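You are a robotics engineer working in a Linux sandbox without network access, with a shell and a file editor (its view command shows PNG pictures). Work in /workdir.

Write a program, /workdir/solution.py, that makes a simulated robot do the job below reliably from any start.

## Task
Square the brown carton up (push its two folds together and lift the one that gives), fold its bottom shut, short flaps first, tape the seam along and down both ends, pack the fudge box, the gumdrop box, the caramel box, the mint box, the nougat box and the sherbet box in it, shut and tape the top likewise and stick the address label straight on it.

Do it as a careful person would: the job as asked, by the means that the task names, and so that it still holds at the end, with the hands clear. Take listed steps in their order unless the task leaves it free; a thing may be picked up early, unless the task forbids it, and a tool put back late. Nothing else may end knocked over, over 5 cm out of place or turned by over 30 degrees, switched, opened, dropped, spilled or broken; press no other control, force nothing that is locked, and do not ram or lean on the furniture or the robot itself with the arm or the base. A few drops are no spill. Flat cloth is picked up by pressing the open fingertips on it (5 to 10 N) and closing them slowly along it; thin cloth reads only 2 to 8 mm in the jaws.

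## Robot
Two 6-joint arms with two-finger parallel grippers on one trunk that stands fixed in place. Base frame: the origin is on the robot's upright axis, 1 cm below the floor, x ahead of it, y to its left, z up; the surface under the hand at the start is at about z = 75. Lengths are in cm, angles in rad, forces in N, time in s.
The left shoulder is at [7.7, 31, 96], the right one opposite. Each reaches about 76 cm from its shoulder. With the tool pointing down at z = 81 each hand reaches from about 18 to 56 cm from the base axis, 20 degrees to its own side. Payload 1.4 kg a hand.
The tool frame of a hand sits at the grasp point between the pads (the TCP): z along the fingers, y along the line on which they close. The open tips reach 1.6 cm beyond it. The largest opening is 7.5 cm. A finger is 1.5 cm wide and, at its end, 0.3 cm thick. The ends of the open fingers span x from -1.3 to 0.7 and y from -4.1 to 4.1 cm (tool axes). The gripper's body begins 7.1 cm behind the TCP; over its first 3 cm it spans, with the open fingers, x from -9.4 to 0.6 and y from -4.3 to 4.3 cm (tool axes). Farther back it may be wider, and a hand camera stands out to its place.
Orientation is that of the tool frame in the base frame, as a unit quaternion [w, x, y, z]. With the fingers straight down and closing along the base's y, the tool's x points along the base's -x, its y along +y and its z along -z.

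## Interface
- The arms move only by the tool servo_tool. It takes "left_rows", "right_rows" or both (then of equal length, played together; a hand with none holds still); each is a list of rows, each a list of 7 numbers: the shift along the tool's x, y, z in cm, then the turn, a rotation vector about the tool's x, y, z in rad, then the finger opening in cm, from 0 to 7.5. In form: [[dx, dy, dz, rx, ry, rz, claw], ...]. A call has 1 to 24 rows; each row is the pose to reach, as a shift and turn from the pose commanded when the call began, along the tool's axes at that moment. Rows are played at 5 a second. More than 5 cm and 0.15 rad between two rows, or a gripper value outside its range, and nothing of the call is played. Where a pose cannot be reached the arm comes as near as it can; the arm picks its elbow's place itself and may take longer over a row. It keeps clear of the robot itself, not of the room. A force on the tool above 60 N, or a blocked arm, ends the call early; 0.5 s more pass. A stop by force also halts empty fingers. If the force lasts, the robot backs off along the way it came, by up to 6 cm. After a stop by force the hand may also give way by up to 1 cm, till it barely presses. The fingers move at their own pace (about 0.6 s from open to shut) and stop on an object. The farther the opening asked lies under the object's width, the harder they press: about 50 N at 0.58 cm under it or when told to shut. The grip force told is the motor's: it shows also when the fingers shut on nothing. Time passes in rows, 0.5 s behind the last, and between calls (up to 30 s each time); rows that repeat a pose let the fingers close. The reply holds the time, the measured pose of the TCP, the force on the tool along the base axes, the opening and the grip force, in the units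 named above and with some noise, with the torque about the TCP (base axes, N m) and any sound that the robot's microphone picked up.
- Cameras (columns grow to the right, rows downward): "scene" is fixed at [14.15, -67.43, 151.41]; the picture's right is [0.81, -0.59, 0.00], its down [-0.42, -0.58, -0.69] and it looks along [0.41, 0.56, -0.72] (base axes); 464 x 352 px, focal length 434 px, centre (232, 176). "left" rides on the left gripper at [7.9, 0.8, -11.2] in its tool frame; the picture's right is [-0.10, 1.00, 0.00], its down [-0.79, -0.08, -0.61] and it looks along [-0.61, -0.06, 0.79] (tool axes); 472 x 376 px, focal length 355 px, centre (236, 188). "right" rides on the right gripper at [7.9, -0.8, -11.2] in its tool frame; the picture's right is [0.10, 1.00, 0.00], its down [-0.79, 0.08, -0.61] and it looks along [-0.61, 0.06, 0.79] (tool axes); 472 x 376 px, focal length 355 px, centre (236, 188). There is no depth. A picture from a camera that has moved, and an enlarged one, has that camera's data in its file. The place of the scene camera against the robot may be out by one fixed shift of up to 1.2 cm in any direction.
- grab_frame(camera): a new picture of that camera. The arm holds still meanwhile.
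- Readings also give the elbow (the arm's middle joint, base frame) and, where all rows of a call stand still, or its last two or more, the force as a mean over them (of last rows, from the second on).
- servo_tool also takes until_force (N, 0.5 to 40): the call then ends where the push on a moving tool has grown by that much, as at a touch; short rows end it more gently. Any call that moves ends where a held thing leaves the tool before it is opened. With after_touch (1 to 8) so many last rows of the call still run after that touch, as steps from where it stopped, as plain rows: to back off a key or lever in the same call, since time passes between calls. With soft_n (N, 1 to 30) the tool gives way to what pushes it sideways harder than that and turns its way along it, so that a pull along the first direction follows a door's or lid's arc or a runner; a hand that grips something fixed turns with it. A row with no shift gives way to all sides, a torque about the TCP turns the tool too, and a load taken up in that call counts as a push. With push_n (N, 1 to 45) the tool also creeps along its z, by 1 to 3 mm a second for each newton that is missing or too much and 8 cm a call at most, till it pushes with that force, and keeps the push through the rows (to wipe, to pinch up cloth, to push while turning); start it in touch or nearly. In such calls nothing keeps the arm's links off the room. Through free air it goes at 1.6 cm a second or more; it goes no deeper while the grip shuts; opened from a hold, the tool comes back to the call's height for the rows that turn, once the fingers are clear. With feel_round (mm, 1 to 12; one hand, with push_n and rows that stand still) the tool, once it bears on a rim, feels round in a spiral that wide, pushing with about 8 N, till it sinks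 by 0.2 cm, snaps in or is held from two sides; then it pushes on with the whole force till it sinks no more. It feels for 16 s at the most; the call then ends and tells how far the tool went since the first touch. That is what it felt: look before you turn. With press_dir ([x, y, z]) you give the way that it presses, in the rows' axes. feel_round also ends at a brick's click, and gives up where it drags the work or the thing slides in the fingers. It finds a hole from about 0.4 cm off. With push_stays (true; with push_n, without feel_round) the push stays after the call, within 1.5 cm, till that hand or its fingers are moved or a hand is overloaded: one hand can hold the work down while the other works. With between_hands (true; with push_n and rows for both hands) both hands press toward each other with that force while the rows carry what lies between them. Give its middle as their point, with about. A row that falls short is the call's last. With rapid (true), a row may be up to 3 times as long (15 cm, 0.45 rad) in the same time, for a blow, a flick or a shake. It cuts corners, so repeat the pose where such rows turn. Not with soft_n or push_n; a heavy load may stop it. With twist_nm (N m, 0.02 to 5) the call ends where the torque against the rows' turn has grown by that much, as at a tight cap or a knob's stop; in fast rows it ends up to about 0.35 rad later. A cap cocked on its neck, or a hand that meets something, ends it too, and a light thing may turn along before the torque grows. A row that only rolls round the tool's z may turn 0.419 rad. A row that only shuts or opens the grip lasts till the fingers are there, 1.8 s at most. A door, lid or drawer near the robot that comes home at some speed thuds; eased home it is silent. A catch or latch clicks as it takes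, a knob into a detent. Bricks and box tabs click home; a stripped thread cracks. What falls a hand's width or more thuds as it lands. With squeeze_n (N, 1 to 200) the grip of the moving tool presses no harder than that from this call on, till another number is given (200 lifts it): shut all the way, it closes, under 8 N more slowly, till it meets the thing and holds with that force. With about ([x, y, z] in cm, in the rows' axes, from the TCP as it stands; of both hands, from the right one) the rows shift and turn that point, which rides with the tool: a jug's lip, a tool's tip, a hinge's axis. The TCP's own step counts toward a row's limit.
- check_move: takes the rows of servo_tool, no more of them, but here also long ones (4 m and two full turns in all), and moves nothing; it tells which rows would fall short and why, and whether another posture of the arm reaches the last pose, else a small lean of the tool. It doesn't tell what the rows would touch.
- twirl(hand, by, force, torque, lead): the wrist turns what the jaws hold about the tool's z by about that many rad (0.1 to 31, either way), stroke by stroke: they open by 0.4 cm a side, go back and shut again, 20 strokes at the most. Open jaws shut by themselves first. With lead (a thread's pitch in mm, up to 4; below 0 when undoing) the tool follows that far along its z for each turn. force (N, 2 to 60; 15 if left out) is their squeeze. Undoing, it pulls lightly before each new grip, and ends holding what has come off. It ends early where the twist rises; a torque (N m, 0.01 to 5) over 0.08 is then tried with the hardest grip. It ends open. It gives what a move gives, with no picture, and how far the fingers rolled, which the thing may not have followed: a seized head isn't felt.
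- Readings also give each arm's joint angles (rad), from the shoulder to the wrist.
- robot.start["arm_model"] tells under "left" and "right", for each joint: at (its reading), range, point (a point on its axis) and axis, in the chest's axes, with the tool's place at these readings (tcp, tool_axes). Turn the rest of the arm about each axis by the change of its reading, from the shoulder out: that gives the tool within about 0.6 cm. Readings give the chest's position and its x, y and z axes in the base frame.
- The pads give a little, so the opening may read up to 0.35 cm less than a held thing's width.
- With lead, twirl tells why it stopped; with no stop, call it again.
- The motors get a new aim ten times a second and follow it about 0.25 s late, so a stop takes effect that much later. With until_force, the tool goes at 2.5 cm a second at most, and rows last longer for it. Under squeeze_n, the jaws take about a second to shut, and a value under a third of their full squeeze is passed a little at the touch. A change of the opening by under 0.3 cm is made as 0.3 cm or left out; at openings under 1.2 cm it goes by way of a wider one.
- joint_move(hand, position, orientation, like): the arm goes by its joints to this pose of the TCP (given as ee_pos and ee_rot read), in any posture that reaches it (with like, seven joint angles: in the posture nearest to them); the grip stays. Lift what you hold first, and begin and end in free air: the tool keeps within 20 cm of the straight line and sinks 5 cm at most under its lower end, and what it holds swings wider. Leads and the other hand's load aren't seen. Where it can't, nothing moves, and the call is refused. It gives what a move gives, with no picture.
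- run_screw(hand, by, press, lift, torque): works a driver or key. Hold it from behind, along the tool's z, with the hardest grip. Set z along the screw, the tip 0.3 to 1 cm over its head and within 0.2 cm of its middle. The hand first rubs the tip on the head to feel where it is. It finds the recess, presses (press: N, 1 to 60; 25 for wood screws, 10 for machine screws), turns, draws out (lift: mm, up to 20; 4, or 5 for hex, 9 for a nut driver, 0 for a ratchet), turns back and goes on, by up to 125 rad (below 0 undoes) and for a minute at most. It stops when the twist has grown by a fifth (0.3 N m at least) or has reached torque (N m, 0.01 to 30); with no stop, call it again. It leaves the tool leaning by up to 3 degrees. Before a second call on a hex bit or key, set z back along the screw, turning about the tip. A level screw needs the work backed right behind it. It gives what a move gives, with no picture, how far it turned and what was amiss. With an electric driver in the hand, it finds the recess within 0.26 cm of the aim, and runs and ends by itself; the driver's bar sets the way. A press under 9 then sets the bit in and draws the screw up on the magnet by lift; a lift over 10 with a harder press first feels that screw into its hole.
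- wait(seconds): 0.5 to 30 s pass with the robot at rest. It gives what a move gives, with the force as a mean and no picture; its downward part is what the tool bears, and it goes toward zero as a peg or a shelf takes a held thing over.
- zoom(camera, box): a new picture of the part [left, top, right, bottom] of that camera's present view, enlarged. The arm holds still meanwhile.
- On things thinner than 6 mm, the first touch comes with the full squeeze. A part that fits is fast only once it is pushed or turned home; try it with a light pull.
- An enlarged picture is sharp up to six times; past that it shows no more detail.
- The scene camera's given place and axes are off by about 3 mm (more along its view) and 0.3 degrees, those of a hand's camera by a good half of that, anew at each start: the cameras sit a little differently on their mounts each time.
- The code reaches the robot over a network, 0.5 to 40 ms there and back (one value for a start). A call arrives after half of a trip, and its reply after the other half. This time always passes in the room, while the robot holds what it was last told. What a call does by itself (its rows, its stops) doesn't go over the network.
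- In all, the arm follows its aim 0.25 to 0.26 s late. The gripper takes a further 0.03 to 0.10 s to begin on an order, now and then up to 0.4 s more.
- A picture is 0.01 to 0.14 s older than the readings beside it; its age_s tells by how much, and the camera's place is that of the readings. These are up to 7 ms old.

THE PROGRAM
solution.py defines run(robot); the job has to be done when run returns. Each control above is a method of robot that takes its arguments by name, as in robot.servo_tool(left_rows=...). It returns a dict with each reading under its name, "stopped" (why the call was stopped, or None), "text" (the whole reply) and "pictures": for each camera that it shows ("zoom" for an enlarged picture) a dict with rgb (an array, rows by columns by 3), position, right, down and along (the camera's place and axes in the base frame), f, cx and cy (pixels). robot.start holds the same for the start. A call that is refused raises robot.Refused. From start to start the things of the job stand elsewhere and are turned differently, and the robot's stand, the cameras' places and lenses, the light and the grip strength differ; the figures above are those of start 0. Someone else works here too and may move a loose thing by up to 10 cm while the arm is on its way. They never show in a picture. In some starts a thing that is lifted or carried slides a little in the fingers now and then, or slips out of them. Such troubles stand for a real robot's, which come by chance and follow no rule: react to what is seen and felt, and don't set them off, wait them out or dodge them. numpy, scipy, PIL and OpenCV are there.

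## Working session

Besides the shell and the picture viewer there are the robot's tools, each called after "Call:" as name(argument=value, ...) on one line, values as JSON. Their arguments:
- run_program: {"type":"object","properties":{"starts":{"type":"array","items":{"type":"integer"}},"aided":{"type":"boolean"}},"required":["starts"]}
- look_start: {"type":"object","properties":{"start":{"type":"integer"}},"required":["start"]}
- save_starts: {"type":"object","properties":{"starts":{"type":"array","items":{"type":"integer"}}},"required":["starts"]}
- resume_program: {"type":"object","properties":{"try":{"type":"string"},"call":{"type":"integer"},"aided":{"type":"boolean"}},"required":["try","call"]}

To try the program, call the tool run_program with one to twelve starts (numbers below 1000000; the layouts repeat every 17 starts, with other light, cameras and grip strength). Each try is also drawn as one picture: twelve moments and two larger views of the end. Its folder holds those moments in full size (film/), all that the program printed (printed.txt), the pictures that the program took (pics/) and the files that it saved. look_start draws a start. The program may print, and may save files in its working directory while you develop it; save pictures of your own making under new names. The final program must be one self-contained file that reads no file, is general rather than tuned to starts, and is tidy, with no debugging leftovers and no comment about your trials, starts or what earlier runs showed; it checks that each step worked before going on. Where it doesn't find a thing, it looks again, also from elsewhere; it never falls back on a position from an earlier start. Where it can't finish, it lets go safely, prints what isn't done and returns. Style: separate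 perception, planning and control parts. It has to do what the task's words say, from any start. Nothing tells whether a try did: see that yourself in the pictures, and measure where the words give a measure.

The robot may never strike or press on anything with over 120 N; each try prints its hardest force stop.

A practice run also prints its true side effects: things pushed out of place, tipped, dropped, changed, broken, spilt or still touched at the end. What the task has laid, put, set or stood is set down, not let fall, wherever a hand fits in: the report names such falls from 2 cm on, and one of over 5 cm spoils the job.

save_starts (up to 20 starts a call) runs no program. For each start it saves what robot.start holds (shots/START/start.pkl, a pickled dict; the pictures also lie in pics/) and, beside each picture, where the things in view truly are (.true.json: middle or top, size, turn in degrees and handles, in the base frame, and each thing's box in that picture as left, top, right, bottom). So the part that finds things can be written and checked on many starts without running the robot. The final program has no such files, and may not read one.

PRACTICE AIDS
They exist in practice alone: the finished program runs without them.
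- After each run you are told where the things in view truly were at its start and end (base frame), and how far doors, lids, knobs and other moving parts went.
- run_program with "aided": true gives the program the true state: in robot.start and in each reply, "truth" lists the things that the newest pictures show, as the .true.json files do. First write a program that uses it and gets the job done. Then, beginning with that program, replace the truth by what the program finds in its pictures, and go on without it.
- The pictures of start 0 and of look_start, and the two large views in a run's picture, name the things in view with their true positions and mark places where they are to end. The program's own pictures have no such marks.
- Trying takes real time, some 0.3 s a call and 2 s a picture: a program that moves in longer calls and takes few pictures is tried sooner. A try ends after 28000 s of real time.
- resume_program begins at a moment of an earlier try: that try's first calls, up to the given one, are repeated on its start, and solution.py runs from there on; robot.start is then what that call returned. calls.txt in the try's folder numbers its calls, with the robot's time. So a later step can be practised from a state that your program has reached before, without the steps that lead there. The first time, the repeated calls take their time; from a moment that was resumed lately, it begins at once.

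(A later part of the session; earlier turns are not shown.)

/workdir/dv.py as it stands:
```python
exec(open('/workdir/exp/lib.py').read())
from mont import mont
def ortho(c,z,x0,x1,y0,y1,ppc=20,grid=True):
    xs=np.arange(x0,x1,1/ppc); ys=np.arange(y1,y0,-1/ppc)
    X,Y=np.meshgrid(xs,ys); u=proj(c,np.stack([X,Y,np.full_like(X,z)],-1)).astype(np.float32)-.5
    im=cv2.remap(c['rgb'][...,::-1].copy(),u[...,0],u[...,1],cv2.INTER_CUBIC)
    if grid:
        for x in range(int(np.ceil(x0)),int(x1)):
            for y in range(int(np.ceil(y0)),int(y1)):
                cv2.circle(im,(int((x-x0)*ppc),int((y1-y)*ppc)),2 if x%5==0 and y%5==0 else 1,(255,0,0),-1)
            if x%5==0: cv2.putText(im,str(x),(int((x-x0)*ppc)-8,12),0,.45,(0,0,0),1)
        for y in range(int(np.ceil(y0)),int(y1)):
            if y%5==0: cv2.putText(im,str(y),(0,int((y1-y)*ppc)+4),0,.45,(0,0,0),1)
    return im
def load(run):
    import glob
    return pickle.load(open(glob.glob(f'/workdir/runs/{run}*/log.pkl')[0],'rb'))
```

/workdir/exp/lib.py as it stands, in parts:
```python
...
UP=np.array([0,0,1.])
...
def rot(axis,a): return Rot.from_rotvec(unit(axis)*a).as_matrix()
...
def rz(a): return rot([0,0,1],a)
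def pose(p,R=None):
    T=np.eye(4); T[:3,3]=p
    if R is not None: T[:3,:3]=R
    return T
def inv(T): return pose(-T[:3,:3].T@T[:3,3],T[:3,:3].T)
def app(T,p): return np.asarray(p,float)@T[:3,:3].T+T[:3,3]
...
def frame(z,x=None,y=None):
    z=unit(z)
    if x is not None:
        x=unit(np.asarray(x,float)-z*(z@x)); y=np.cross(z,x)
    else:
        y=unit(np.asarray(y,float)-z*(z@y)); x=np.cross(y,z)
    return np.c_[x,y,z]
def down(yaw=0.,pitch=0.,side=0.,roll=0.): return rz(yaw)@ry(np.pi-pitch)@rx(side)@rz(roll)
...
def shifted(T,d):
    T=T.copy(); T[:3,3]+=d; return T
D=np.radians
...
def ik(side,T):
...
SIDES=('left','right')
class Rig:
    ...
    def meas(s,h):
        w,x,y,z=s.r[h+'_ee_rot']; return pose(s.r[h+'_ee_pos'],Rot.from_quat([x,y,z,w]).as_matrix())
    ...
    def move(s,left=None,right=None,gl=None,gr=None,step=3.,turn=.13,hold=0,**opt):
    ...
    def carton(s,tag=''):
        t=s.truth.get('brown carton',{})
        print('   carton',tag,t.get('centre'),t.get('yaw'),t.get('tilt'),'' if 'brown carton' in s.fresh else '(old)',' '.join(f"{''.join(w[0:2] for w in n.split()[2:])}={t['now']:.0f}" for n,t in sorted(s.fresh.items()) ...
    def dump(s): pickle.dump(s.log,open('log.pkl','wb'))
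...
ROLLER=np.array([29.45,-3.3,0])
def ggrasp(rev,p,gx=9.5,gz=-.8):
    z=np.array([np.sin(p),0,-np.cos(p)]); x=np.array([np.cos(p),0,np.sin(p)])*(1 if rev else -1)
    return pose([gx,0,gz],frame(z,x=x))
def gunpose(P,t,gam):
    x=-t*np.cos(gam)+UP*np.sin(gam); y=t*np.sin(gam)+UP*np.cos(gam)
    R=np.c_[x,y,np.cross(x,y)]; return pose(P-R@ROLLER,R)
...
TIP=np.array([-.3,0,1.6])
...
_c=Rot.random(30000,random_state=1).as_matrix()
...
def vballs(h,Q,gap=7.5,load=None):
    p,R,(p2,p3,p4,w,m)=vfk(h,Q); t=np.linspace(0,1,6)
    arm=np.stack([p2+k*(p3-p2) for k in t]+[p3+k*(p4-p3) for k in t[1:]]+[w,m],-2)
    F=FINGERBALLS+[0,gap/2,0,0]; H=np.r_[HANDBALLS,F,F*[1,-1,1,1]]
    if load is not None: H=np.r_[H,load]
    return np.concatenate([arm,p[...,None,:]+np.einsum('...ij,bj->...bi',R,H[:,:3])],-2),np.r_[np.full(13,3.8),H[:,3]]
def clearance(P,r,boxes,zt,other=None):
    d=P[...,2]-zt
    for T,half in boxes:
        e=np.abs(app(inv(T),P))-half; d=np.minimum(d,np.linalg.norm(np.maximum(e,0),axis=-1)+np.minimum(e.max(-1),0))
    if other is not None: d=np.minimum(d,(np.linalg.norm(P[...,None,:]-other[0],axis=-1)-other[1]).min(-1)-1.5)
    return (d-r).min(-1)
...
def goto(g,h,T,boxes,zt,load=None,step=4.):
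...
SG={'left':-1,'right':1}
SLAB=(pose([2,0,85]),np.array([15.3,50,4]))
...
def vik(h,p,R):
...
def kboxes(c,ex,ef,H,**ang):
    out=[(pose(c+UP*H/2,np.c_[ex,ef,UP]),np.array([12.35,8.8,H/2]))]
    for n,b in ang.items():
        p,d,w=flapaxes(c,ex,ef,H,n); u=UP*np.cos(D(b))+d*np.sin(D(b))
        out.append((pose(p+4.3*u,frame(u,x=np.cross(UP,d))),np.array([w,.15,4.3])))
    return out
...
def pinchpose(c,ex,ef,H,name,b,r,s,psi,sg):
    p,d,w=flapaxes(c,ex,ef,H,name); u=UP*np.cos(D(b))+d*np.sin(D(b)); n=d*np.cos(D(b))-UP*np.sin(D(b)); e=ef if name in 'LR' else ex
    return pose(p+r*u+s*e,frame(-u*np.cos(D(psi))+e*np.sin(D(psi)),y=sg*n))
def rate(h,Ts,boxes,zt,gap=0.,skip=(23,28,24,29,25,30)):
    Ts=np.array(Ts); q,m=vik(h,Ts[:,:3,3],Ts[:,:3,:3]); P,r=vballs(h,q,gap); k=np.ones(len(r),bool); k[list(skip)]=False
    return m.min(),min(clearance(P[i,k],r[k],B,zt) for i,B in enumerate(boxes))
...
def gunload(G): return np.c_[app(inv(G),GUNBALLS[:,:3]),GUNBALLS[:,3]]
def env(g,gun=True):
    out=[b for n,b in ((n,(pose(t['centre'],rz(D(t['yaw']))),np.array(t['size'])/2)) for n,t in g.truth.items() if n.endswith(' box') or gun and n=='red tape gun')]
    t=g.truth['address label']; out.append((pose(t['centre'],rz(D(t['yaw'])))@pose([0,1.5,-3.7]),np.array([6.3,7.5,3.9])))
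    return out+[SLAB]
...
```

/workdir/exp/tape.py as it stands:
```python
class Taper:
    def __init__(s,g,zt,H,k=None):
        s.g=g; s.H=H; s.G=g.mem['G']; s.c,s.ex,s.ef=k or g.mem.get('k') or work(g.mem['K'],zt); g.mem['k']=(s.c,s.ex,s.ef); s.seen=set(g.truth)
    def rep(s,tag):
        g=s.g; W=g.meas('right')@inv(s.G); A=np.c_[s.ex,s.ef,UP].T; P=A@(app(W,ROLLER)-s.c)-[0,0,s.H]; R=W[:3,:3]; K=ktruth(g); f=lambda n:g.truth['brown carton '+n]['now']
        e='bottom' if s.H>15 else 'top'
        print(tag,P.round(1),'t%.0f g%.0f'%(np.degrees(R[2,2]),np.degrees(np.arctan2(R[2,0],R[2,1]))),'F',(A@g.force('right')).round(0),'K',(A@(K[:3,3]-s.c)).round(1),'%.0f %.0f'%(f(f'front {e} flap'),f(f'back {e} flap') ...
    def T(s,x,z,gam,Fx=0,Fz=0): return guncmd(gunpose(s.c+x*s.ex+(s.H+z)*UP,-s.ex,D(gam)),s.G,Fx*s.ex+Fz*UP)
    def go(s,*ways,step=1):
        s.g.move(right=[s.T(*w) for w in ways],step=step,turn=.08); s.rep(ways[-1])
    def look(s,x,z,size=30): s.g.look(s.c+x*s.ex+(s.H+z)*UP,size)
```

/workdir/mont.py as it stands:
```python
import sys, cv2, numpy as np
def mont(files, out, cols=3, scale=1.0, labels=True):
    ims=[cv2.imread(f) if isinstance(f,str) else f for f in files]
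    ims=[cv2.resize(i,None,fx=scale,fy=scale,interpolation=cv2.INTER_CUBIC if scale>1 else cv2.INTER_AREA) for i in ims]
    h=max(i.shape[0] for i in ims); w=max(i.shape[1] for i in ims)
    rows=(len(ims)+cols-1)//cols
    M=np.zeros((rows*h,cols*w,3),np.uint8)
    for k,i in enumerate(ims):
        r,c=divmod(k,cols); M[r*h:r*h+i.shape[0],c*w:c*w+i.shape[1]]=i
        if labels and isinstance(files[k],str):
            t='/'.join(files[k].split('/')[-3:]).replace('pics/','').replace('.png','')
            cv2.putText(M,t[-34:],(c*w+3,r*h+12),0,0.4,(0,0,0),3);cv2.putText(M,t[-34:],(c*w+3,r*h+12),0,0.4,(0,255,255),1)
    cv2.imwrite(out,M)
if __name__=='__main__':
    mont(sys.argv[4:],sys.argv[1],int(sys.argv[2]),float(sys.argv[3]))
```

View /workdir/tmp/m.png

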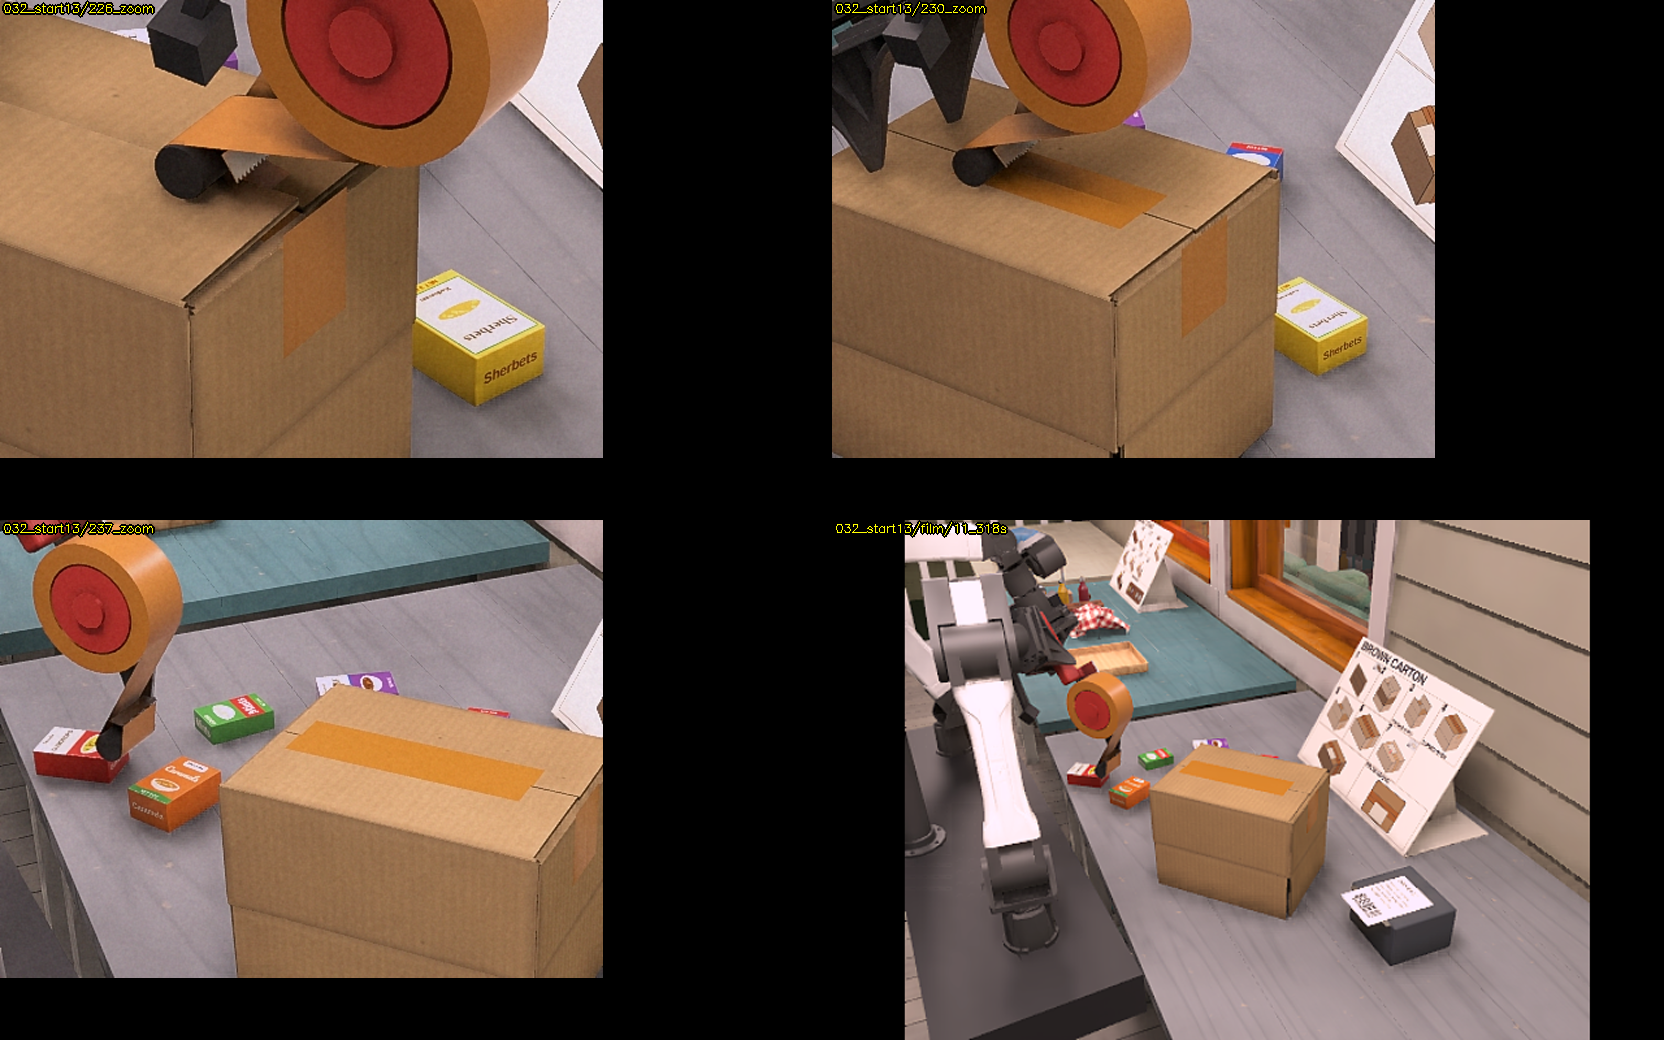

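```bash
cd /workdir
cat > tmp/s4.py <<'E'
import sys; sys.path.insert(0,'/workdir')
from dv import *
from dv import _c
zt=73.5; G=ggrasp(1,D(15),10); L=gunload(G)
C=_c[_c[:,2,2]<-np.cos(D(45))][:1500]
def gunq(c,ex,H,W):
    T=np.array([gunpose(c+s*ex+(H+z)*UP,-ex,D(g))@G for s,z,g in W]); return vik('right',T[:,:3,3],T[:,:3,:3])
def best(h,p,Rs,others,gap,box):
    q,m=vik(h,p-Rs@TIP,Rs); k=m>.15
    if not k.any(): return -9,None
    P,r=vballs(h,q[k],gap); d=np.min([clearance(P,r,[],0,o) for o in others],0); i=d.argmax(); return d[i],Rs[k][i][:,2]
def foldbest(k,n,ang,bs):
    B=[kboxes(*k,**ang)+[SLAB]]*len(bs); res=[]
    for h in SIDES:
      for psi in range(-60,61,15):
        for s in ((-4,0,4) if n in 'LR' else (-9,0,9)):
          for sg in (1,-1):
            Ts=[pinchpose(*k,n,b,7.6,s,psi,sg) for b in bs]
            if min(ik(h,T)[1] for T in (Ts[0],Ts[-1]))<.05: continue
            m,d=rate(h,Ts,B,zt); res.append((min(m,.1+d*.2),h[0],psi,s,sg))
    return max(res) if res else (-1,)
for yaw in (-30,-40,-50,-62):
  for cx,cy in ((38,-4),(38,-12),(43,-4),(43,-12)):
    out=f'{yaw} {cx},{cy}'
    for H in (18.75,10.6):
        c=np.array([cx,cy,zt]); ex=rz(D(yaw))[:,0]; ef=np.cross(UP,ex); k=(c,ex,ef,H)
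        q1,m1=gunq(c,ex,H,[(15,-6,-100),(13.6,-6,-100),(13,1.5,-100),(3,1.5,-90)])
        q2,m2=gunq(c,ex,H,[(3,1.5,-90),(-5,1.5,-60),(-12,1.5,-40),(-13.6,-6,-40),(-16,-6,-40)])
        o1=[vballs('right',q,2.2,L) for q in q1]; o2=[vballs('right',q,2.2,L) for q in q2]
        R1=np.array([frame(ex*np.sin(a)-UP*np.cos(a),y=sg*ef) for a in D(np.arange(0,46,5)) for sg in (1,-1)])
        d1=best('left',c+(H+.35)*UP-8*ex,R1,o1,7.5,None)[0]
        d2=max((best('left',c+(H+.35)*UP+s*ex+6.5*ef,C,o2,0,None)[0],s) for s in (-6,0,6))
        f=[foldbest(k,n,a,bs)[0] for n,a,bs in (('L',dict(N=0,F=0),(0,20,42)),('R',dict(N=0,F=0),(0,20,42)),('N',dict(F=0),(0,25,50)),('F',dict(N=0),(0,25,50)))]
        out+=f' | gun {m1.min():.2f} {m2.min():.2f} h1 {d1:.1f} h2 {d2[0]:.1f}@{d2[1]} fold '+' '.join(f'{v:.2f}' for v in f)
    print(out)
E
time python3 tmp/s4.py
```

```text
-30 38,-4 | gun 0.54 0.65 h1 7.7 h2 2.7@0 fold 0.52 0.47 0.03 0.23 | gun 0.54 0.54 h1 7.7 h2 2.7@0 fold 0.52 0.52 0.16 0.32
-30 38,-12 | gun 0.40 0.40 h1 7.7 h2 2.7@0 fold 0.37 0.44 0.03 0.32 | gun 0.40 0.22 h1 7.7 h2 2.7@0 fold 0.52 0.52 -0.02 0.32
-30 43,-4 | gun 0.29 0.66 h1 7.7 h2 2.7@0 fold 0.41 0.30 0.03 0.03 | gun 0.54 0.51 h1 7.7 h2 2.7@0 fold 0.52 0.46 0.03 0.30
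-30 43,-12 | gun 0.18 0.38 h1 7.7 h2 2.7@0 fold 0.30 0.30 0.03 0.29 | gun 0.41 0.21 h1 7.7 h2 2.7@0 fold 0.52 0.52 0.03 0.51
-40 38,-4 | gun 0.67 0.55 h1 7.7 h2 2.6@0 fold 0.52 0.52 0.03 0.03 | gun 0.67 0.55 h1 7.7 h2 2.1@0 fold 0.53 0.52 0.16 0.32
-40 38,-12 | gun 0.49 0.52 h1 7.7 h2 2.7@0 fold 0.52 0.52 0.03 0.26 | gun 0.49 0.46 h1 7.7 h2 2.7@0 fold 0.52 0.52 -0.02 0.32
-40 43,-4 | gun 0.66 0.67 h1 7.7 h2 1.7@-6 fold 0.52 0.30 0.03 0.03 | gun 0.66 0.66 h1 7.7 h2 2.0@-6 fold 0.52 0.52 0.12 0.03
-40 43,-12 | gun 0.51 0.60 h1 7.7 h2 2.3@0 fold 0.50 0.42 0.03 0.19 | gun 0.51 0.46 h1 7.7 h2 2.5@0 fold 0.52 0.52 0.03 0.32
-50 38,-4 | gun 0.80 0.45 h1 7.7 h2 -0.8@-6 fold 0.52 0.52 0.03 0.03 | gun 0.78 0.45 h1 7.7 h2 0.4@-6 fold 0.53 0.53 0.14 0.16
-50 38,-12 | gun 0.60 0.45 h1 7.7 h2 1.9@-6 fold 0.52 0.52 0.03 0.22 | gun 0.60 0.45 h1 7.7 h2 2.2@0 fold 0.53 0.53 -0.02 0.32
-50 43,-4 | gun 0.80 0.56 h1 7.7 h2 -0.8@-6 fold 0.52 0.51 0.03 0.03 | gun 0.80 0.56 h1 7.7 h2 1.1@-6 fold 0.52 0.52 0.03 0.07
-50 43,-12 | gun 0.62 0.58 h1 7.7 h2 1.7@-6 fold 0.52 0.52 0.03 0.12 | gun 0.62 0.58 h1 7.7 h2 1.9@-6 fold 0.53 0.52 0.03 0.32
-62 38,-4 | gun 0.83 0.35 h1 7.7 h2 -3.6@-6 fold 0.52 0.52 0.03 0.03 | gun 0.62 0.35 h1 7.7 h2 -2.5@-6 fold 0.52 0.53 0.03 0.32
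-62 38,-12 | gun 0.75 0.36 h1 7.7 h2 -1.4@-6 fold 0.52 0.52 0.03 0.03 | gun 0.64 0.36 h1 7.7 h2 1.6@-6 fold 0.53 0.53 0.03 0.32
-62 43,-4 | gun 0.99 0.43 h1 7.7 h2 -4.0@-6 fold 0.47 0.52 0.03 0.03 | gun 0.82 0.43 h1 7.7 h2 -3.7@-6 fold 0.52 0.52 0.03 0.03
-62 43,-12 | gun 0.78 0.46 h1 7.7 h2 -2.0@-6 fold 0.52 0.52 0.03 0.03 | gun 0.78 0.46 h1 7.7 h2 -0.5@-6 fold 0.53 0.53 0.03 0.14
real	0m9.676s
user	0m9.449s
sys	0m0.319s
```

```bash
cd /workdir; cat > exp/e15.py <<'E'
def run(robot):
    g=Rig(robot,'/workdir/runs/030_start13/m3.pkl'); zt=73.1; H=18.75; t=Taper(g,zt,H); go=t.go; c=t.c
    for f,F,up in ((0,3,1.9),(-5.8,1.5,2.5),(5.8,.6,3.2)):
        t.c=c+f*t.ef; print('F',F)
        go((17,4,-100),(16,-6,-100),(13.6,-6,-100),(13.6,-6,-100,-F))
        go((13.6,-4,-100,-F),(13.6,-.5,-100,-F))
        go((13.0,up,-100,-1.2))
        go((11.5,1.5,-100,0,-F*3)); go((7,1.5,-100,-.5,-F*3))
        g.move(right=t.T(7,3.5,-100),step=1); go((7,3.5,-100)); go((7,5.5,-100)); go((7,9,-100))
    go((17,9,-100),(24,5,-100)); t.look(10,-2,30); g.dump()
E
./mk exp/tape.py exp/e15.py
```

```text
(no output)
```

Call:
resume_program(try="030_start13", call=176, aided=true)

```text
start 13: the program ran to its end; ended at 349 s after 32 calls; force stops 0; side effects: parcel back bottom is still touched; parcel front bottom is still touched; parcel gun is still touched; picture: runs/033_start13/film.png
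truly, at the start (base frame, cm): brown carton middle [40.6, -4.5, 73.3], turned -95.0 degrees; fudge box middle [58.2, 24.9, 74.7], turned 73.0 degrees; brown carton inside top [36.2, -4.1, 81.9], turned -95.0 degrees; gumdrop box middle [30.4, 27.7, 74.4], turned 48.0 degrees; caramel box middle [35.7, 16.3, 74.6], turned -63.0 degrees; mint box middle [46.1, 28.1, 74.2], turned 93.0 degrees; nougat box middle [65.1, 12.2, 74.4], turned 136.0 degrees; sherbet box middle [58.8, -7.6, 74.5], turned -169.0 degrees; address label middle [55.5, -41.4, 80.6], turned -95.0 degrees; brown carton left bottom flap middle [32.0, -0.2, 74.0], turned to 0.0 degrees (shut 90.0, open 0.0); brown carton left wall middle [40.9, -1.0, 74.0], turned to 2.0 degrees (shut 90.0, open 0.0); brown carton front bottom flap middle [31.3, -3.7, 73.3], turned to 0.0 degrees (shut 90.0, open 0.0); brown carton back bottom flap middle [29.8, -20.6, 74.2], turned to 0.0 degrees (shut 90.0, open 0.0); brown carton left top flap middle [49.9, -1.7, 74.0], turned to 0.0 degrees (shut 90.0, open 0.0); brown carton right bottom flap middle [29.9, -24.1, 73.6], turned to -0.0 degrees (shut 90.0, open 0.0); brown carton back wall middle [39.2, -21.4, 74.2], turned to 178.0 degrees (shut 90.0, open 0.0)
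truly, at the end (base frame, cm): brown carton middle [30.6, -12.5, 86.7], turned -61.0 degrees; fudge box middle [58.2, 24.9, 74.7], turned 73.0 degrees; brown carton inside top [38.2, -8.3, 91.2], turned -61.0 degrees; gumdrop box middle [30.4, 27.7, 74.4], turned 48.0 degrees; nougat box middle [65.1, 12.2, 74.4], turned 136.0 degrees; sherbet box middle [58.8, -7.6, 74.5], turned -169.0 degrees; address label middle [55.5, -41.4, 80.6], turned -95.0 degrees; brown carton left bottom flap middle [34.4, -1.5, 91.2], turned to 92.8 degrees (shut 90.0, open 0.0); brown carton left wall middle [32.3, 2.3, 86.7], turned to 89.5 degrees (shut 90.0, open 0.0); red tape gun middle [58.0, -32.4, 109.2], turned 111.0 degrees; brown carton front bottom flap middle [34.3, -10.4, 92.0], turned to 87.4 degrees (shut 90.0, open 0.0); brown carton back bottom flap middle [42.1, -6.3, 91.8], turned to 90.5 degrees (shut 90.0, open 0.0); brown carton back wall middle [45.8, -4.2, 86.7], turned to 90.5 degrees (shut 90.0, open 0.0); brown carton right bottom flap middle [42.0, -15.2, 91.1], turned to 93.6 degrees (shut 90.0, open 0.0); brown carton front top flap middle [30.5, -12.5, 77.4], turned to -0.1 degrees (shut 90.0, open 0.0); brown carton right wall middle [44.1, -19.0, 86.7], turned to 89.5 degrees (shut 90.0, open 0.0)
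truly, parts that move: brown carton left bottom flap turns from 90 (shut) to 0 (open) degrees: 0 at the start, 0 to 92.8 on the way, 92.8 at the end; brown carton left wall turns from 90 (shut) to 0 (open) degrees: 2 at the start, 2 to 89.6 on the way, 89.5 at the end; brown carton front bottom flap turns from 90 (shut) to 0 (open) degrees: 0 at the start, 0 to 87.4 on the way, 87.4 at the end; brown carton back bottom flap turns from 90 (shut) to 0 (open) degrees: 0 at the start, 0 to 90.5 on the way, 90.5 at the end; brown carton left top flap turns from 90 (shut) to 0 (open) degrees: 0 at the start, 0 to 0 on the way, 0 at the end; brown carton right bottom flap turns from 90 (shut) to 0 (open) degrees: -0 at the start, -0 to 93.6 on the way, 93.6 at the end; brown carton back wall turns from 90 (shut) to 0 (open) degrees: 178 at the start, 90.5 to 178 on the way, 90.5 at the end; brown carton front top flap turns from 90 (shut) to 0 (open) degrees: 0.5 at the start, -0.1 to 0.5 on the way, -0.1 at the end
F 3
(13.6, -6, -100, -3) [13.4 -0.2 -6.1] t0 g-101 F [ 5.  1. -2.] K [ 0.   0.  13.6] 87 90  
(13.6, -0.5, -100, -3) [13.4 -0.3 -1.4] t1 g-101 F [ 2. -1. -6.] K [ 0.   0.  13.6] 87 90  
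(13.0, 1.9, -100, -1.2) [12.8 -0.   1.3] t0 g-101 F [ 2.  1. -6.] K [ 0.   0.  13.6] 87 90  
(11.5, 1.5, -100, 0, -9) [13.5 -3.2 -2.6] t7 g-98 F [ 2.  0. -3.] K [ 0.   0.  13.6] 87 90 ['heard: rip'] 
(7, 1.5, -100, -0.5, -9) [13.2 -3.1 -3.4] t8 g-92 F [ 7. -0. -3.] K [ 0.   0.  13.6] 87 90  
(7, 3.5, -100) [7.6 0.4 3.1] t-0 g-99 F [-0. -1. -5.] K [ 0.   0.  13.6] 87 90  
(7, 5.5, -100) [7.3 0.2 5.5] t-1 g-100 F [-1. -2. -7.] K [ 0.   0.  13.6] 87 90  
(7, 9, -100) [7.2 0.  8.9] t-0 g-100 F [-1. -2. -8.] K [ 0.   0.  13.6] 87 90  
F 1.5
(13.6, -6, -100, -1.5) [13.5 -0.1 -6. ] t0 g-101 F [ 3.  2. -5.] K [ 0.   5.8 13.6] 87 90 ['heard: snap'] 
(13.6, -0.5, -100, -1.5) [13.5 -0.1 -1.2] t1 g-101 F [ 2. -1. -6.] K [ 0.   5.8 13.6] 87 90  
(13.0, 2.5, -100, -1.2) [12.1 -0.4  1.9] t1 g-102 F [-0. -1. -5.] K [ 0.   5.8 13.6] 87 90  
(11.5, 1.5, -100, 0, -4.5) [11.7 -0.   1.8] t-0 g-100 F [ 2. -0.  3.] K [-0.   5.8 13.6] 87 90  
(7, 1.5, -100, -0.5, -4.5) [7.3 0.1 1.8] t-0 g-100 F [1. 0. 3.] K [-0.   5.9 13.6] 87 90  
(7, 3.5, -100) [ 7.  -0.1  3.4] t-0 g-100 F [-1. -1. -7.] K [-0.   5.9 13.6] 87 90  
(7, 5.5, -100) [ 6.9 -0.1  5.3] t-0 g-100 F [-0. -1. -6.] K [-0.   5.9 13.6] 87 90  
(7, 9, -100) [ 7.  -0.1  8.9] t-0 g-100 F [ 0. -1. -7.] K [-0.   5.9 13.6] 87 90  
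F 0.6
(13.6, -6, -100, -0.6) [13.6 -0.1 -6.3] t1 g-100 F [ 3.  3. -5.] K [-0.  -5.7 13.6] 87 90  
(13.6, -0.5, -100, -0.6) [13.6 -0.2 -1.6] t1 g-101 F [ 2.  1. -6.] K [-0.  -5.7 13.6] 87 90  
(13.0, 3.2, -100, -1.2) [11.8 -0.5  2.2] t1 g-102 F [-3. -2. -7.] K [-0.  -5.7 13.6] 87 90  
(11.5, 1.5, -100, 0, -1.7999999999999998) [11.5  0.1  1.8] t0 g-100 F [2. 3. 1.] K [-0.  -5.7 13.6] 87 90  
(7, 1.5, -100, -0.5, -1.7999999999999998) [6.8 0.3 1.8] t-0 g-100 F [2. 2. 1.] K [-0.  -5.7 13.6] 87 90  
(7, 3.5, -100) [ 6.8 -0.   3.3] t0 g-101 F [-0. -1. -6.] K [-0.  -5.7 13.6] 87 90  
(7, 5.5, -100) [6.8 0.  5.6] t-0 g-100 F [-0. -2. -7.] K [-0.  -5.7 13.6] 87 90  
(7, 9, -100) [ 6.8 -0.2  9.1] t-0 g-100 F [-0. -3. -8.] K [-0.  -5.7 13.6] 87 90  
(24, 5, -100) [23.2 -0.3  5. ] t1 g-101 F [-3. -2. -6.] K [-0.  -5.7 13.6] 87 90
```

```bash
cd /workdir; head -n 12 runs/033_start13/printed.txt | cut -c1-130; python3 mont.py tmp/m.png 1 1.6 $(ls runs/033_start13/pics/*zoom.png | tail -1)
```

```text
F 3
(13.6, -6, -100, -3) [13.4 -0.2 -6.1] t0 g-101 F [ 5.  1. -2.] K [ 0.   0.  13.6] 87 90  
(13.6, -0.5, -100, -3) [13.4 -0.3 -1.4] t1 g-101 F [ 2. -1. -6.] K [ 0.   0.  13.6] 87 90  
(13.0, 1.9, -100, -1.2) [12.8 -0.   1.3] t0 g-101 F [ 2.  1. -6.] K [ 0.   0.  13.6] 87 90  
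(11.5, 1.5, -100, 0, -9) [13.5 -3.2 -2.6] t7 g-98 F [ 2.  0. -3.] K [ 0.   0.  13.6] 87 90 ['heard: rip'] 
(7, 1.5, -100, -0.5, -9) [13.2 -3.1 -3.4] t8 g-92 F [ 7. -0. -3.] K [ 0.   0.  13.6] 87 90  
(7, 3.5, -100) [7.6 0.4 3.1] t-0 g-99 F [-0. -1. -5.] K [ 0.   0.  13.6] 87 90  
(7, 5.5, -100) [7.3 0.2 5.5] t-1 g-100 F [-1. -2. -7.] K [ 0.   0.  13.6] 87 90  
(7, 9, -100) [7.2 0.  8.9] t-0 g-100 F [-1. -2. -8.] K [ 0.   0.  13.6] 87 90  
F 1.5
(13.6, -6, -100, -1.5) [13.5 -0.1 -6. ] t0 g-101 F [ 3.  2. -5.] K [ 0.   5.8 13.6] 87 90 ['heard: snap'] 
(13.6, -0.5, -100, -1.5) [13.5 -0.1 -1.2] t1 g-101 F [ 2. -1. -6.] K [ 0.   5.8 13.6] 87 90  
```

View /workdir/tmp/m.png

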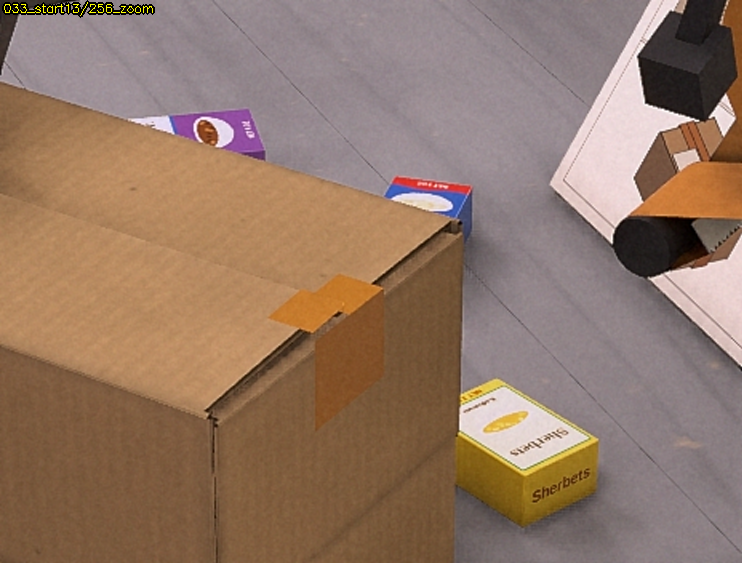

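```bash
cd /workdir; cat >> exp/tape.py <<'E'
    def at(s): return np.c_[s.ex,s.ef,UP].T@(app(s.g.meas('right')@inv(s.G),ROLLER)-s.c)-[0,0,s.H]
E
cat > exp/e15.py <<'E'
def run(robot):
    g=Rig(robot,'/workdir/runs/030_start13/m3.pkl'); zt=73.1; H=18.75; t=Taper(g,zt,H); go=t.go; c=t.c
    go((16,-6,-105),(13.6,-6,-105),(13.6,-6,-105,-5),(13.6,-4,-105,-5,1),(13.6,-.5,-105,-5,1))
    for z in np.arange(-.1,3,.4):
        g.move(right=t.T(13.6,z,-105,-5,1))
        if t.at()[0]<11.5: break
    t.rep(round(z,1)); s=t.at()[0]
    go((s,1.5,-100,0,-9),(s-1.5,1.5,-95,-1,-9)); s=t.at()[0]
    hold=g.mem['hold']; g.move(left=[hold,shifted(hold,5*UP)],step=1.5); t.rep('holder off')
    goto(g,'left',pose([25,32,99],down(0,D(20))),kboxes(t.c,t.ex,t.ef,H)+env(g,False),zt)
    for d in (1,2,3):
        go((s,1.5,-90),(s,3,-90),(s-d,3,-90),(s-d,1.5,-90),(s-d,1.5,-90,0,-9),(s-d-1.5,1.5,-90,-1,-9)); s=t.at()[0]
    for F in (3,4.5,6):
        go((s,1.5,-90,0,-F),(s-2,1.5,-90,-.5,-F)); s=t.at()[0]
    go((s,4,-90)); go((s,7,-90));go((s,10,-90)); go((s,14,-90)); t.look(0,-2,36); g.dump()
E
./mk exp/tape.py exp/e15.py
```

```text
(no output)
```

Call:
resume_program(try="030_start13", call=176, aided=true)

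```text
start 13: the program ran to its end; ended at 339 s after 24 calls; force stops 0; side effects: parcel gun is still touched; picture: runs/034_start13/film.png
truly, at the start (base frame, cm): brown carton middle [40.6, -4.5, 73.3], turned -95.0 degrees; fudge box middle [58.2, 24.9, 74.7], turned 73.0 degrees; brown carton inside top [36.2, -4.1, 81.9], turned -95.0 degrees; gumdrop box middle [30.4, 27.7, 74.4], turned 48.0 degrees; caramel box middle [35.7, 16.3, 74.6], turned -63.0 degrees; mint box middle [46.1, 28.1, 74.2], turned 93.0 degrees; nougat box middle [65.1, 12.2, 74.4], turned 136.0 degrees; sherbet box middle [58.8, -7.6, 74.5], turned -169.0 degrees; address label middle [55.5, -41.4, 80.6], turned -95.0 degrees; brown carton left bottom flap middle [32.0, -0.2, 74.0], turned to 0.0 degrees (shut 90.0, open 0.0); brown carton left wall middle [40.9, -1.0, 74.0], turned to 2.0 degrees (shut 90.0, open 0.0); brown carton front bottom flap middle [31.3, -3.7, 73.3], turned to 0.0 degrees (shut 90.0, open 0.0); brown carton back bottom flap middle [29.8, -20.6, 74.2], turned to 0.0 degrees (shut 90.0, open 0.0); brown carton left top flap middle [49.9, -1.7, 74.0], turned to 0.0 degrees (shut 90.0, open 0.0); brown carton right bottom flap middle [29.9, -24.1, 73.6], turned to -0.0 degrees (shut 90.0, open 0.0); brown carton back wall middle [39.2, -21.4, 74.2], turned to 178.0 degrees (shut 90.0, open 0.0)
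truly, at the end (base frame, cm): brown carton middle [30.5, -12.5, 86.7], turned -61.0 degrees; fudge box middle [58.2, 24.9, 74.7], turned 73.0 degrees; brown carton inside top [38.1, -8.3, 91.2], turned -61.0 degrees; gumdrop box middle [30.4, 27.7, 74.4], turned 48.0 degrees; nougat box middle [65.1, 12.2, 74.4], turned 136.0 degrees; sherbet box middle [58.8, -7.6, 74.5], turned -169.0 degrees; address label middle [55.5, -41.4, 80.6], turned -95.0 degrees; red tape gun middle [35.1, -2.2, 119.5], turned 28.0 degrees; brown carton left wall middle [32.3, 2.3, 86.7], turned to 89.5 degrees (shut 90.0, open 0.0); brown carton left bottom flap middle [34.3, -1.5, 91.2], turned to 92.8 degrees (shut 90.0, open 0.0); brown carton back bottom flap middle [42.0, -6.3, 91.8], turned to 90.4 degrees (shut 90.0, open 0.0); brown carton front bottom flap middle [34.3, -10.4, 91.8], turned to 90.2 degrees (shut 90.0, open 0.0); brown carton right bottom flap middle [42.0, -15.3, 91.1], turned to 93.6 degrees (shut 90.0, open 0.0); brown carton back wall middle [45.8, -4.2, 86.7], turned to 90.5 degrees (shut 90.0, open 0.0); brown carton right wall middle [44.0, -19.0, 86.7], turned to 89.5 degrees (shut 90.0, open 0.0)
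truly, parts that move: brown carton left bottom flap turns from 90 (shut) to 0 (open) degrees: 0 at the start, 0 to 92.8 on the way, 92.8 at the end; brown carton left wall turns from 90 (shut) to 0 (open) degrees: 2 at the start, 2 to 89.6 on the way, 89.5 at the end; brown carton front bottom flap turns from 90 (shut) to 0 (open) degrees: 0 at the start, 0 to 90.2 on the way, 90.2 at the end; brown carton back bottom flap turns from 90 (shut) to 0 (open) degrees: 0 at the start, 0 to 90.5 on the way, 90.4 at the end; brown carton left top flap turns from 90 (shut) to 0 (open) degrees: 0 at the start, 0 to 0 on the way, 0 at the end; brown carton right bottom flap turns from 90 (shut) to 0 (open) degrees: -0 at the start, -0 to 93.6 on the way, 93.6 at the end; brown carton back wall turns from 90 (shut) to 0 (open) degrees: 178 at the start, 90.5 to 178 on the way, 90.5 at the end; brown carton front top flap turns from 90 (shut) to 0 (open) degrees: 0.5 at the start, -2.2 to 0.5 on the way, 0.2 at the end
(13.6, -0.5, -105, -5, 1) [13.3 -0.2 -0.9] t1 g-106 F [ 4.  0. -6.] K [ 0.   0.  13.6] 87 90 ['heard: rip'] 
1.9 [ 8.3 -1.4  2.5] t2 g-114 F [ 0.  1. -5.] K [ 0.   0.  13.6] 87 90  
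(np.float64(6.841784767113003), 1.5, -95, -1, -9) [ 5.8 -0.3  1.6] t1 g-97 F [2. 2. 8.] K [-0.   0.4 13.6] 90 90 ['heard: rip, rip'] 
holder off [ 5.8 -0.3  1.6] t1 g-97 F [ 2. -1.  6.] K [-0.   0.4 13.6] 90 90  
(np.float64(3.3491600091099736), 1.5, -90, -1, -9) [3.1 0.1 1.7] t-0 g-90 F [1. 1. 7.] K [-0.   0.  13.6] 90 90 ['heard: rip'] 
(np.float64(-0.35872007257406047), 1.5, -90, -1, -9) [-0.5 -0.2  1.7] t0 g-90 F [ 1. -1.  7.] K [-0.   0.  13.6] 90 90 ['heard: rip, rip'] 
(np.float64(-5.024236502363186), 1.5, -90, -1, -9) [-5.1 -0.1  1.7] t-0 g-90 F [ 2. -2.  4.] K [-0.   0.  13.6] 90 90 ['heard: rip, rip'] 
(np.float64(-7.129152373292289), 1.5, -90, -0.5, -3) [-7.4  0.2  1.9] t-1 g-91 F [ 2. -2. -2.] K [-0.   0.  13.6] 90 90 ['heard: rip'] 
(np.float64(-9.414405122793376), 1.5, -90, -0.5, -4.5) [-9.7  0.2  1.9] t-1 g-91 F [ 2. -1. -2.] K [-0.   0.  13.6] 90 90 ['heard: rip'] 
(np.float64(-11.661181585446739), 1.5, -90, -0.5, -6) [-11.7   0.2   1.9] t-1 g-90 F [ 1. -1.  0.] K [-0.   0.  13.6] 90 90 ['heard: rip'] 
(np.float64(-11.678559384928228), 4, -90) [-11.7  -0.    3.9] t-0 g-90 F [ 1. -1. -6.] K [-0.   0.  13.6] 90 90  
(np.float64(-11.678559384928228), 7, -90) [-11.8   0.    6.9] t-0 g-91 F [ 1. -2. -6.] K [-0.   0.  13.6] 90 90  
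(np.float64(-11.678559384928228), 10, -90) [-11.8   0.1  10.1] t-1 g-91 F [ 2. -2. -8.] K [-0.   0.  13.6] 90 90  
(np.float64(-11.678559384928228), 14, -90) [-11.9   0.2  14.2] t-1 g-91 F [ 1. -3. -9.] K [-0.   0.  13.6] 90 90 ['heard: snap']
```

```bash
cd /workdir; python3 mont.py tmp/m.png 1 1.6 $(ls runs/034_start13/pics/*zoom.png | tail -1)
```

```text
(no output)
```

View /workdir/tmp/m.png

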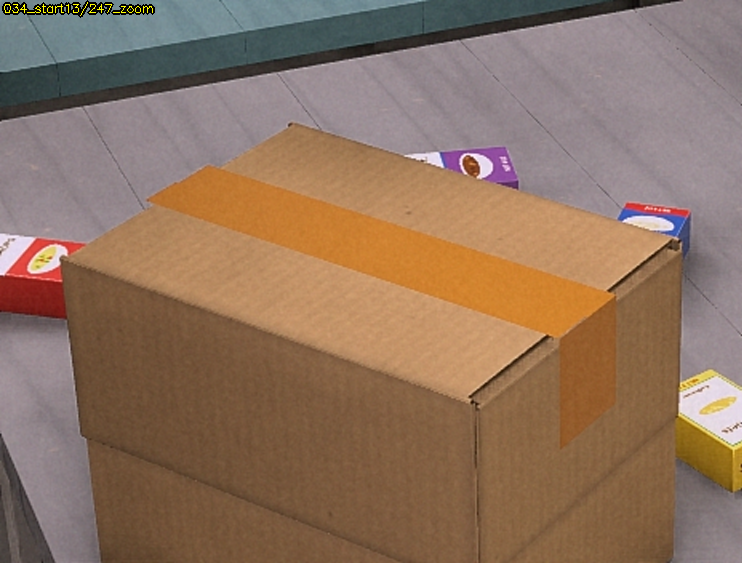

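```bash
cd /workdir
cat > tmp/s5.py <<'E'
import sys; sys.path.insert(0,'/workdir')
from dv import *
from dv import _c
zt=73.1
def flipK(c0,c1,yaw,t,sense,zk=.8):
    ex=rz(D(yaw))[:,0]; ef=np.cross(UP,ex); a=sense*np.pi*t
    R=rot(ex,a)@np.c_[ex,-ef,-UP]
    cor=np.array([[0,y,z-zk] for y in(-8.8,8.8) for z in(-5.4,13.65)])@R.T
    h=-cor[:,2].min()+min(1,t*20,(1-t)*20)*1.5
    return pose(np.r_[np.array(c0)+(np.array(c1)-c0)*t,zt+h],R)
def kb(K,zk=.8): return [(K@pose([0,0,4.1-zk]),np.array([12.35,8.8,9.55])),SLAB,(pose([40,0,zt]),np.array([60,60,3.]))]
ts=np.linspace(0,1,13)
AL=D(np.arange(-60,61,5))
def twopoint(h,Ks,rho):
    sg=SG[h]; S=[]
    for K in Ks:
        e=sg*K[:3,0]; y=K[:3,:3]@[0,np.cos(rho),np.sin(rho)]; d=np.cross(e,y)
        R=np.array([frame(-e*np.cos(a)+d*np.sin(a),y=y) for a in AL]); q,m=vik(h,K[:3,3]+12.5*e-R@TIP,R)
        P,r=vballs(h,q,4.5); k=np.ones(len(r),bool); k[[23,28,24,29]]=False
        S.append(np.minimum(np.minimum(m,.3),clearance(P[:,k],r[k],kb(K),zt)*.3+.05)-.1*np.abs(AL))
    v=S[0]; B=[]
    for s in S[1:]:
        t=np.where(np.abs(AL[:,None]-AL[None])<.2,v[:,None],-9); B.append(t.argmax(0)); v=np.minimum(t.max(0),s)
    j=[v.argmax()]
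    for b in B[::-1]: j.append(b[j[-1]])
    return v.max(),np.degrees(AL[j[::-1]]).round().astype(int)
def pivot(h,Ks):
    R=_c[:8000]; e=SG[h]*Ks[0][:3,0]; R=R[R[:,:,2]@e<-.3]; ok=np.full(len(R),9.)
    for K in Ks[::3]:
        q,m=vik(h,K[:3,3]+12.5*e-R@TIP,R); P,r=vballs(h,q,0); k=np.ones(len(r),bool); k[[23,28,24,29]]=False
        ok=np.minimum(ok,np.minimum(m,clearance(P[:,k],r[k],kb(K),zt)*.3+.05))
    g=np.where(ok>.12,-R[:,:,2]@e,ok-1); i=g.argmax(); return round(np.degrees(np.arccos(g[i]))) if g[i]>0 else g[i].round(2),R[i][:,2],R[i][:,0]
if __name__=='__main__':
  for yaw in (-45,-60,-75,-90):
    for c in ((38,-8),(42,-14),(44,-6),(38,-18)):
      out=f'{yaw} {c}'
      for h in SIDES:
        res=[(*twopoint(h,[flipK(c,c,yaw,t,s) for t in ts],D(r)),s,r) for s in (1,-1) for r in range(0,360,30)]
        b=max(res,key=lambda a:a[0]); out+=f' | {h[0]} {b[0]:.2f} s{b[2]} r{b[3]}'+(f' {b[1][::3]}' if b[0]>0 else '')
      print(out,'pivot',*pivot('right',[flipK(c,c,yaw,t,1) for t in ts])[:2])
E
time python3 tmp/s5.py
```

```text
-45 (38, -8) | l -0.78 s-1 r300 | r -1.15 s1 r0 pivot 47 [-0.03  0.93 -0.36]
-45 (42, -14) | l -0.77 s1 r30 | r -1.36 s1 r60 pivot 55 [ 0.1   0.91 -0.4 ]
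-45 (44, -6) | l -0.71 s1 r30 | r -1.40 s1 r90 pivot 49 [-0.05  0.88 -0.47]
-45 (38, -18) | l -0.78 s-1 r300 | r -1.31 s-1 r150 pivot 59 [ 0.08  0.82 -0.57]
-60 (38, -8) | l -0.70 s1 r30 | r -0.98 s-1 r120 pivot 35 [-0.03  0.93 -0.36]
-60 (42, -14) | l -0.40 s-1 r300 | r -1.14 s1 r0 pivot 42 [ 0.1   0.91 -0.4 ]
-60 (44, -6) | l -0.42 s1 r30 | r -1.15 s1 r0 pivot 37 [ 0.03  0.93 -0.36]
-60 (38, -18) | l -0.56 s1 r30 | r -1.11 s1 r330 pivot 46 [-0.02  0.79 -0.61]
-75 (38, -8) | l -0.27 s1 r30 | r -0.59 s1 r60 pivot 25 [-0.03  0.93 -0.36]
-75 (42, -14) | l -0.19 s-1 r300 | r -0.92 s-1 r150 pivot 33 [ 0.27  0.94 -0.23]
-75 (44, -6) | l -0.15 s1 r30 | r -0.89 s-1 r150 pivot 25 [-0.03  0.93 -0.36]
-75 (38, -18) | l -0.22 s-1 r300 | r -0.74 s1 r60 pivot 36 [ 0.16  0.88 -0.45]
-90 (38, -8) | l 0.05 s1 r30 [-30  -5   5  10  30] | r -0.33 s1 r60 pivot 15 [ 0.12  0.96 -0.24]
-90 (42, -14) | l 0.09 s1 r60 [-20   0  15  10  40] | r -0.53 s1 r60 pivot 21 [ 0.27  0.94 -0.23]
-90 (44, -6) | l 0.09 s1 r30 [-30 -15   0  10  30] | r -0.48 s1 r330 pivot 15 [ 0.12  0.96 -0.24]
-90 (38, -18) | l 0.02 s1 r60 [-15   0  15  10  35] | r -0.46 s1 r60 pivot 28 [ 0.16  0.88 -0.45]
real	0m16.877s
user	0m16.482s
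sys	0m0.256s
```

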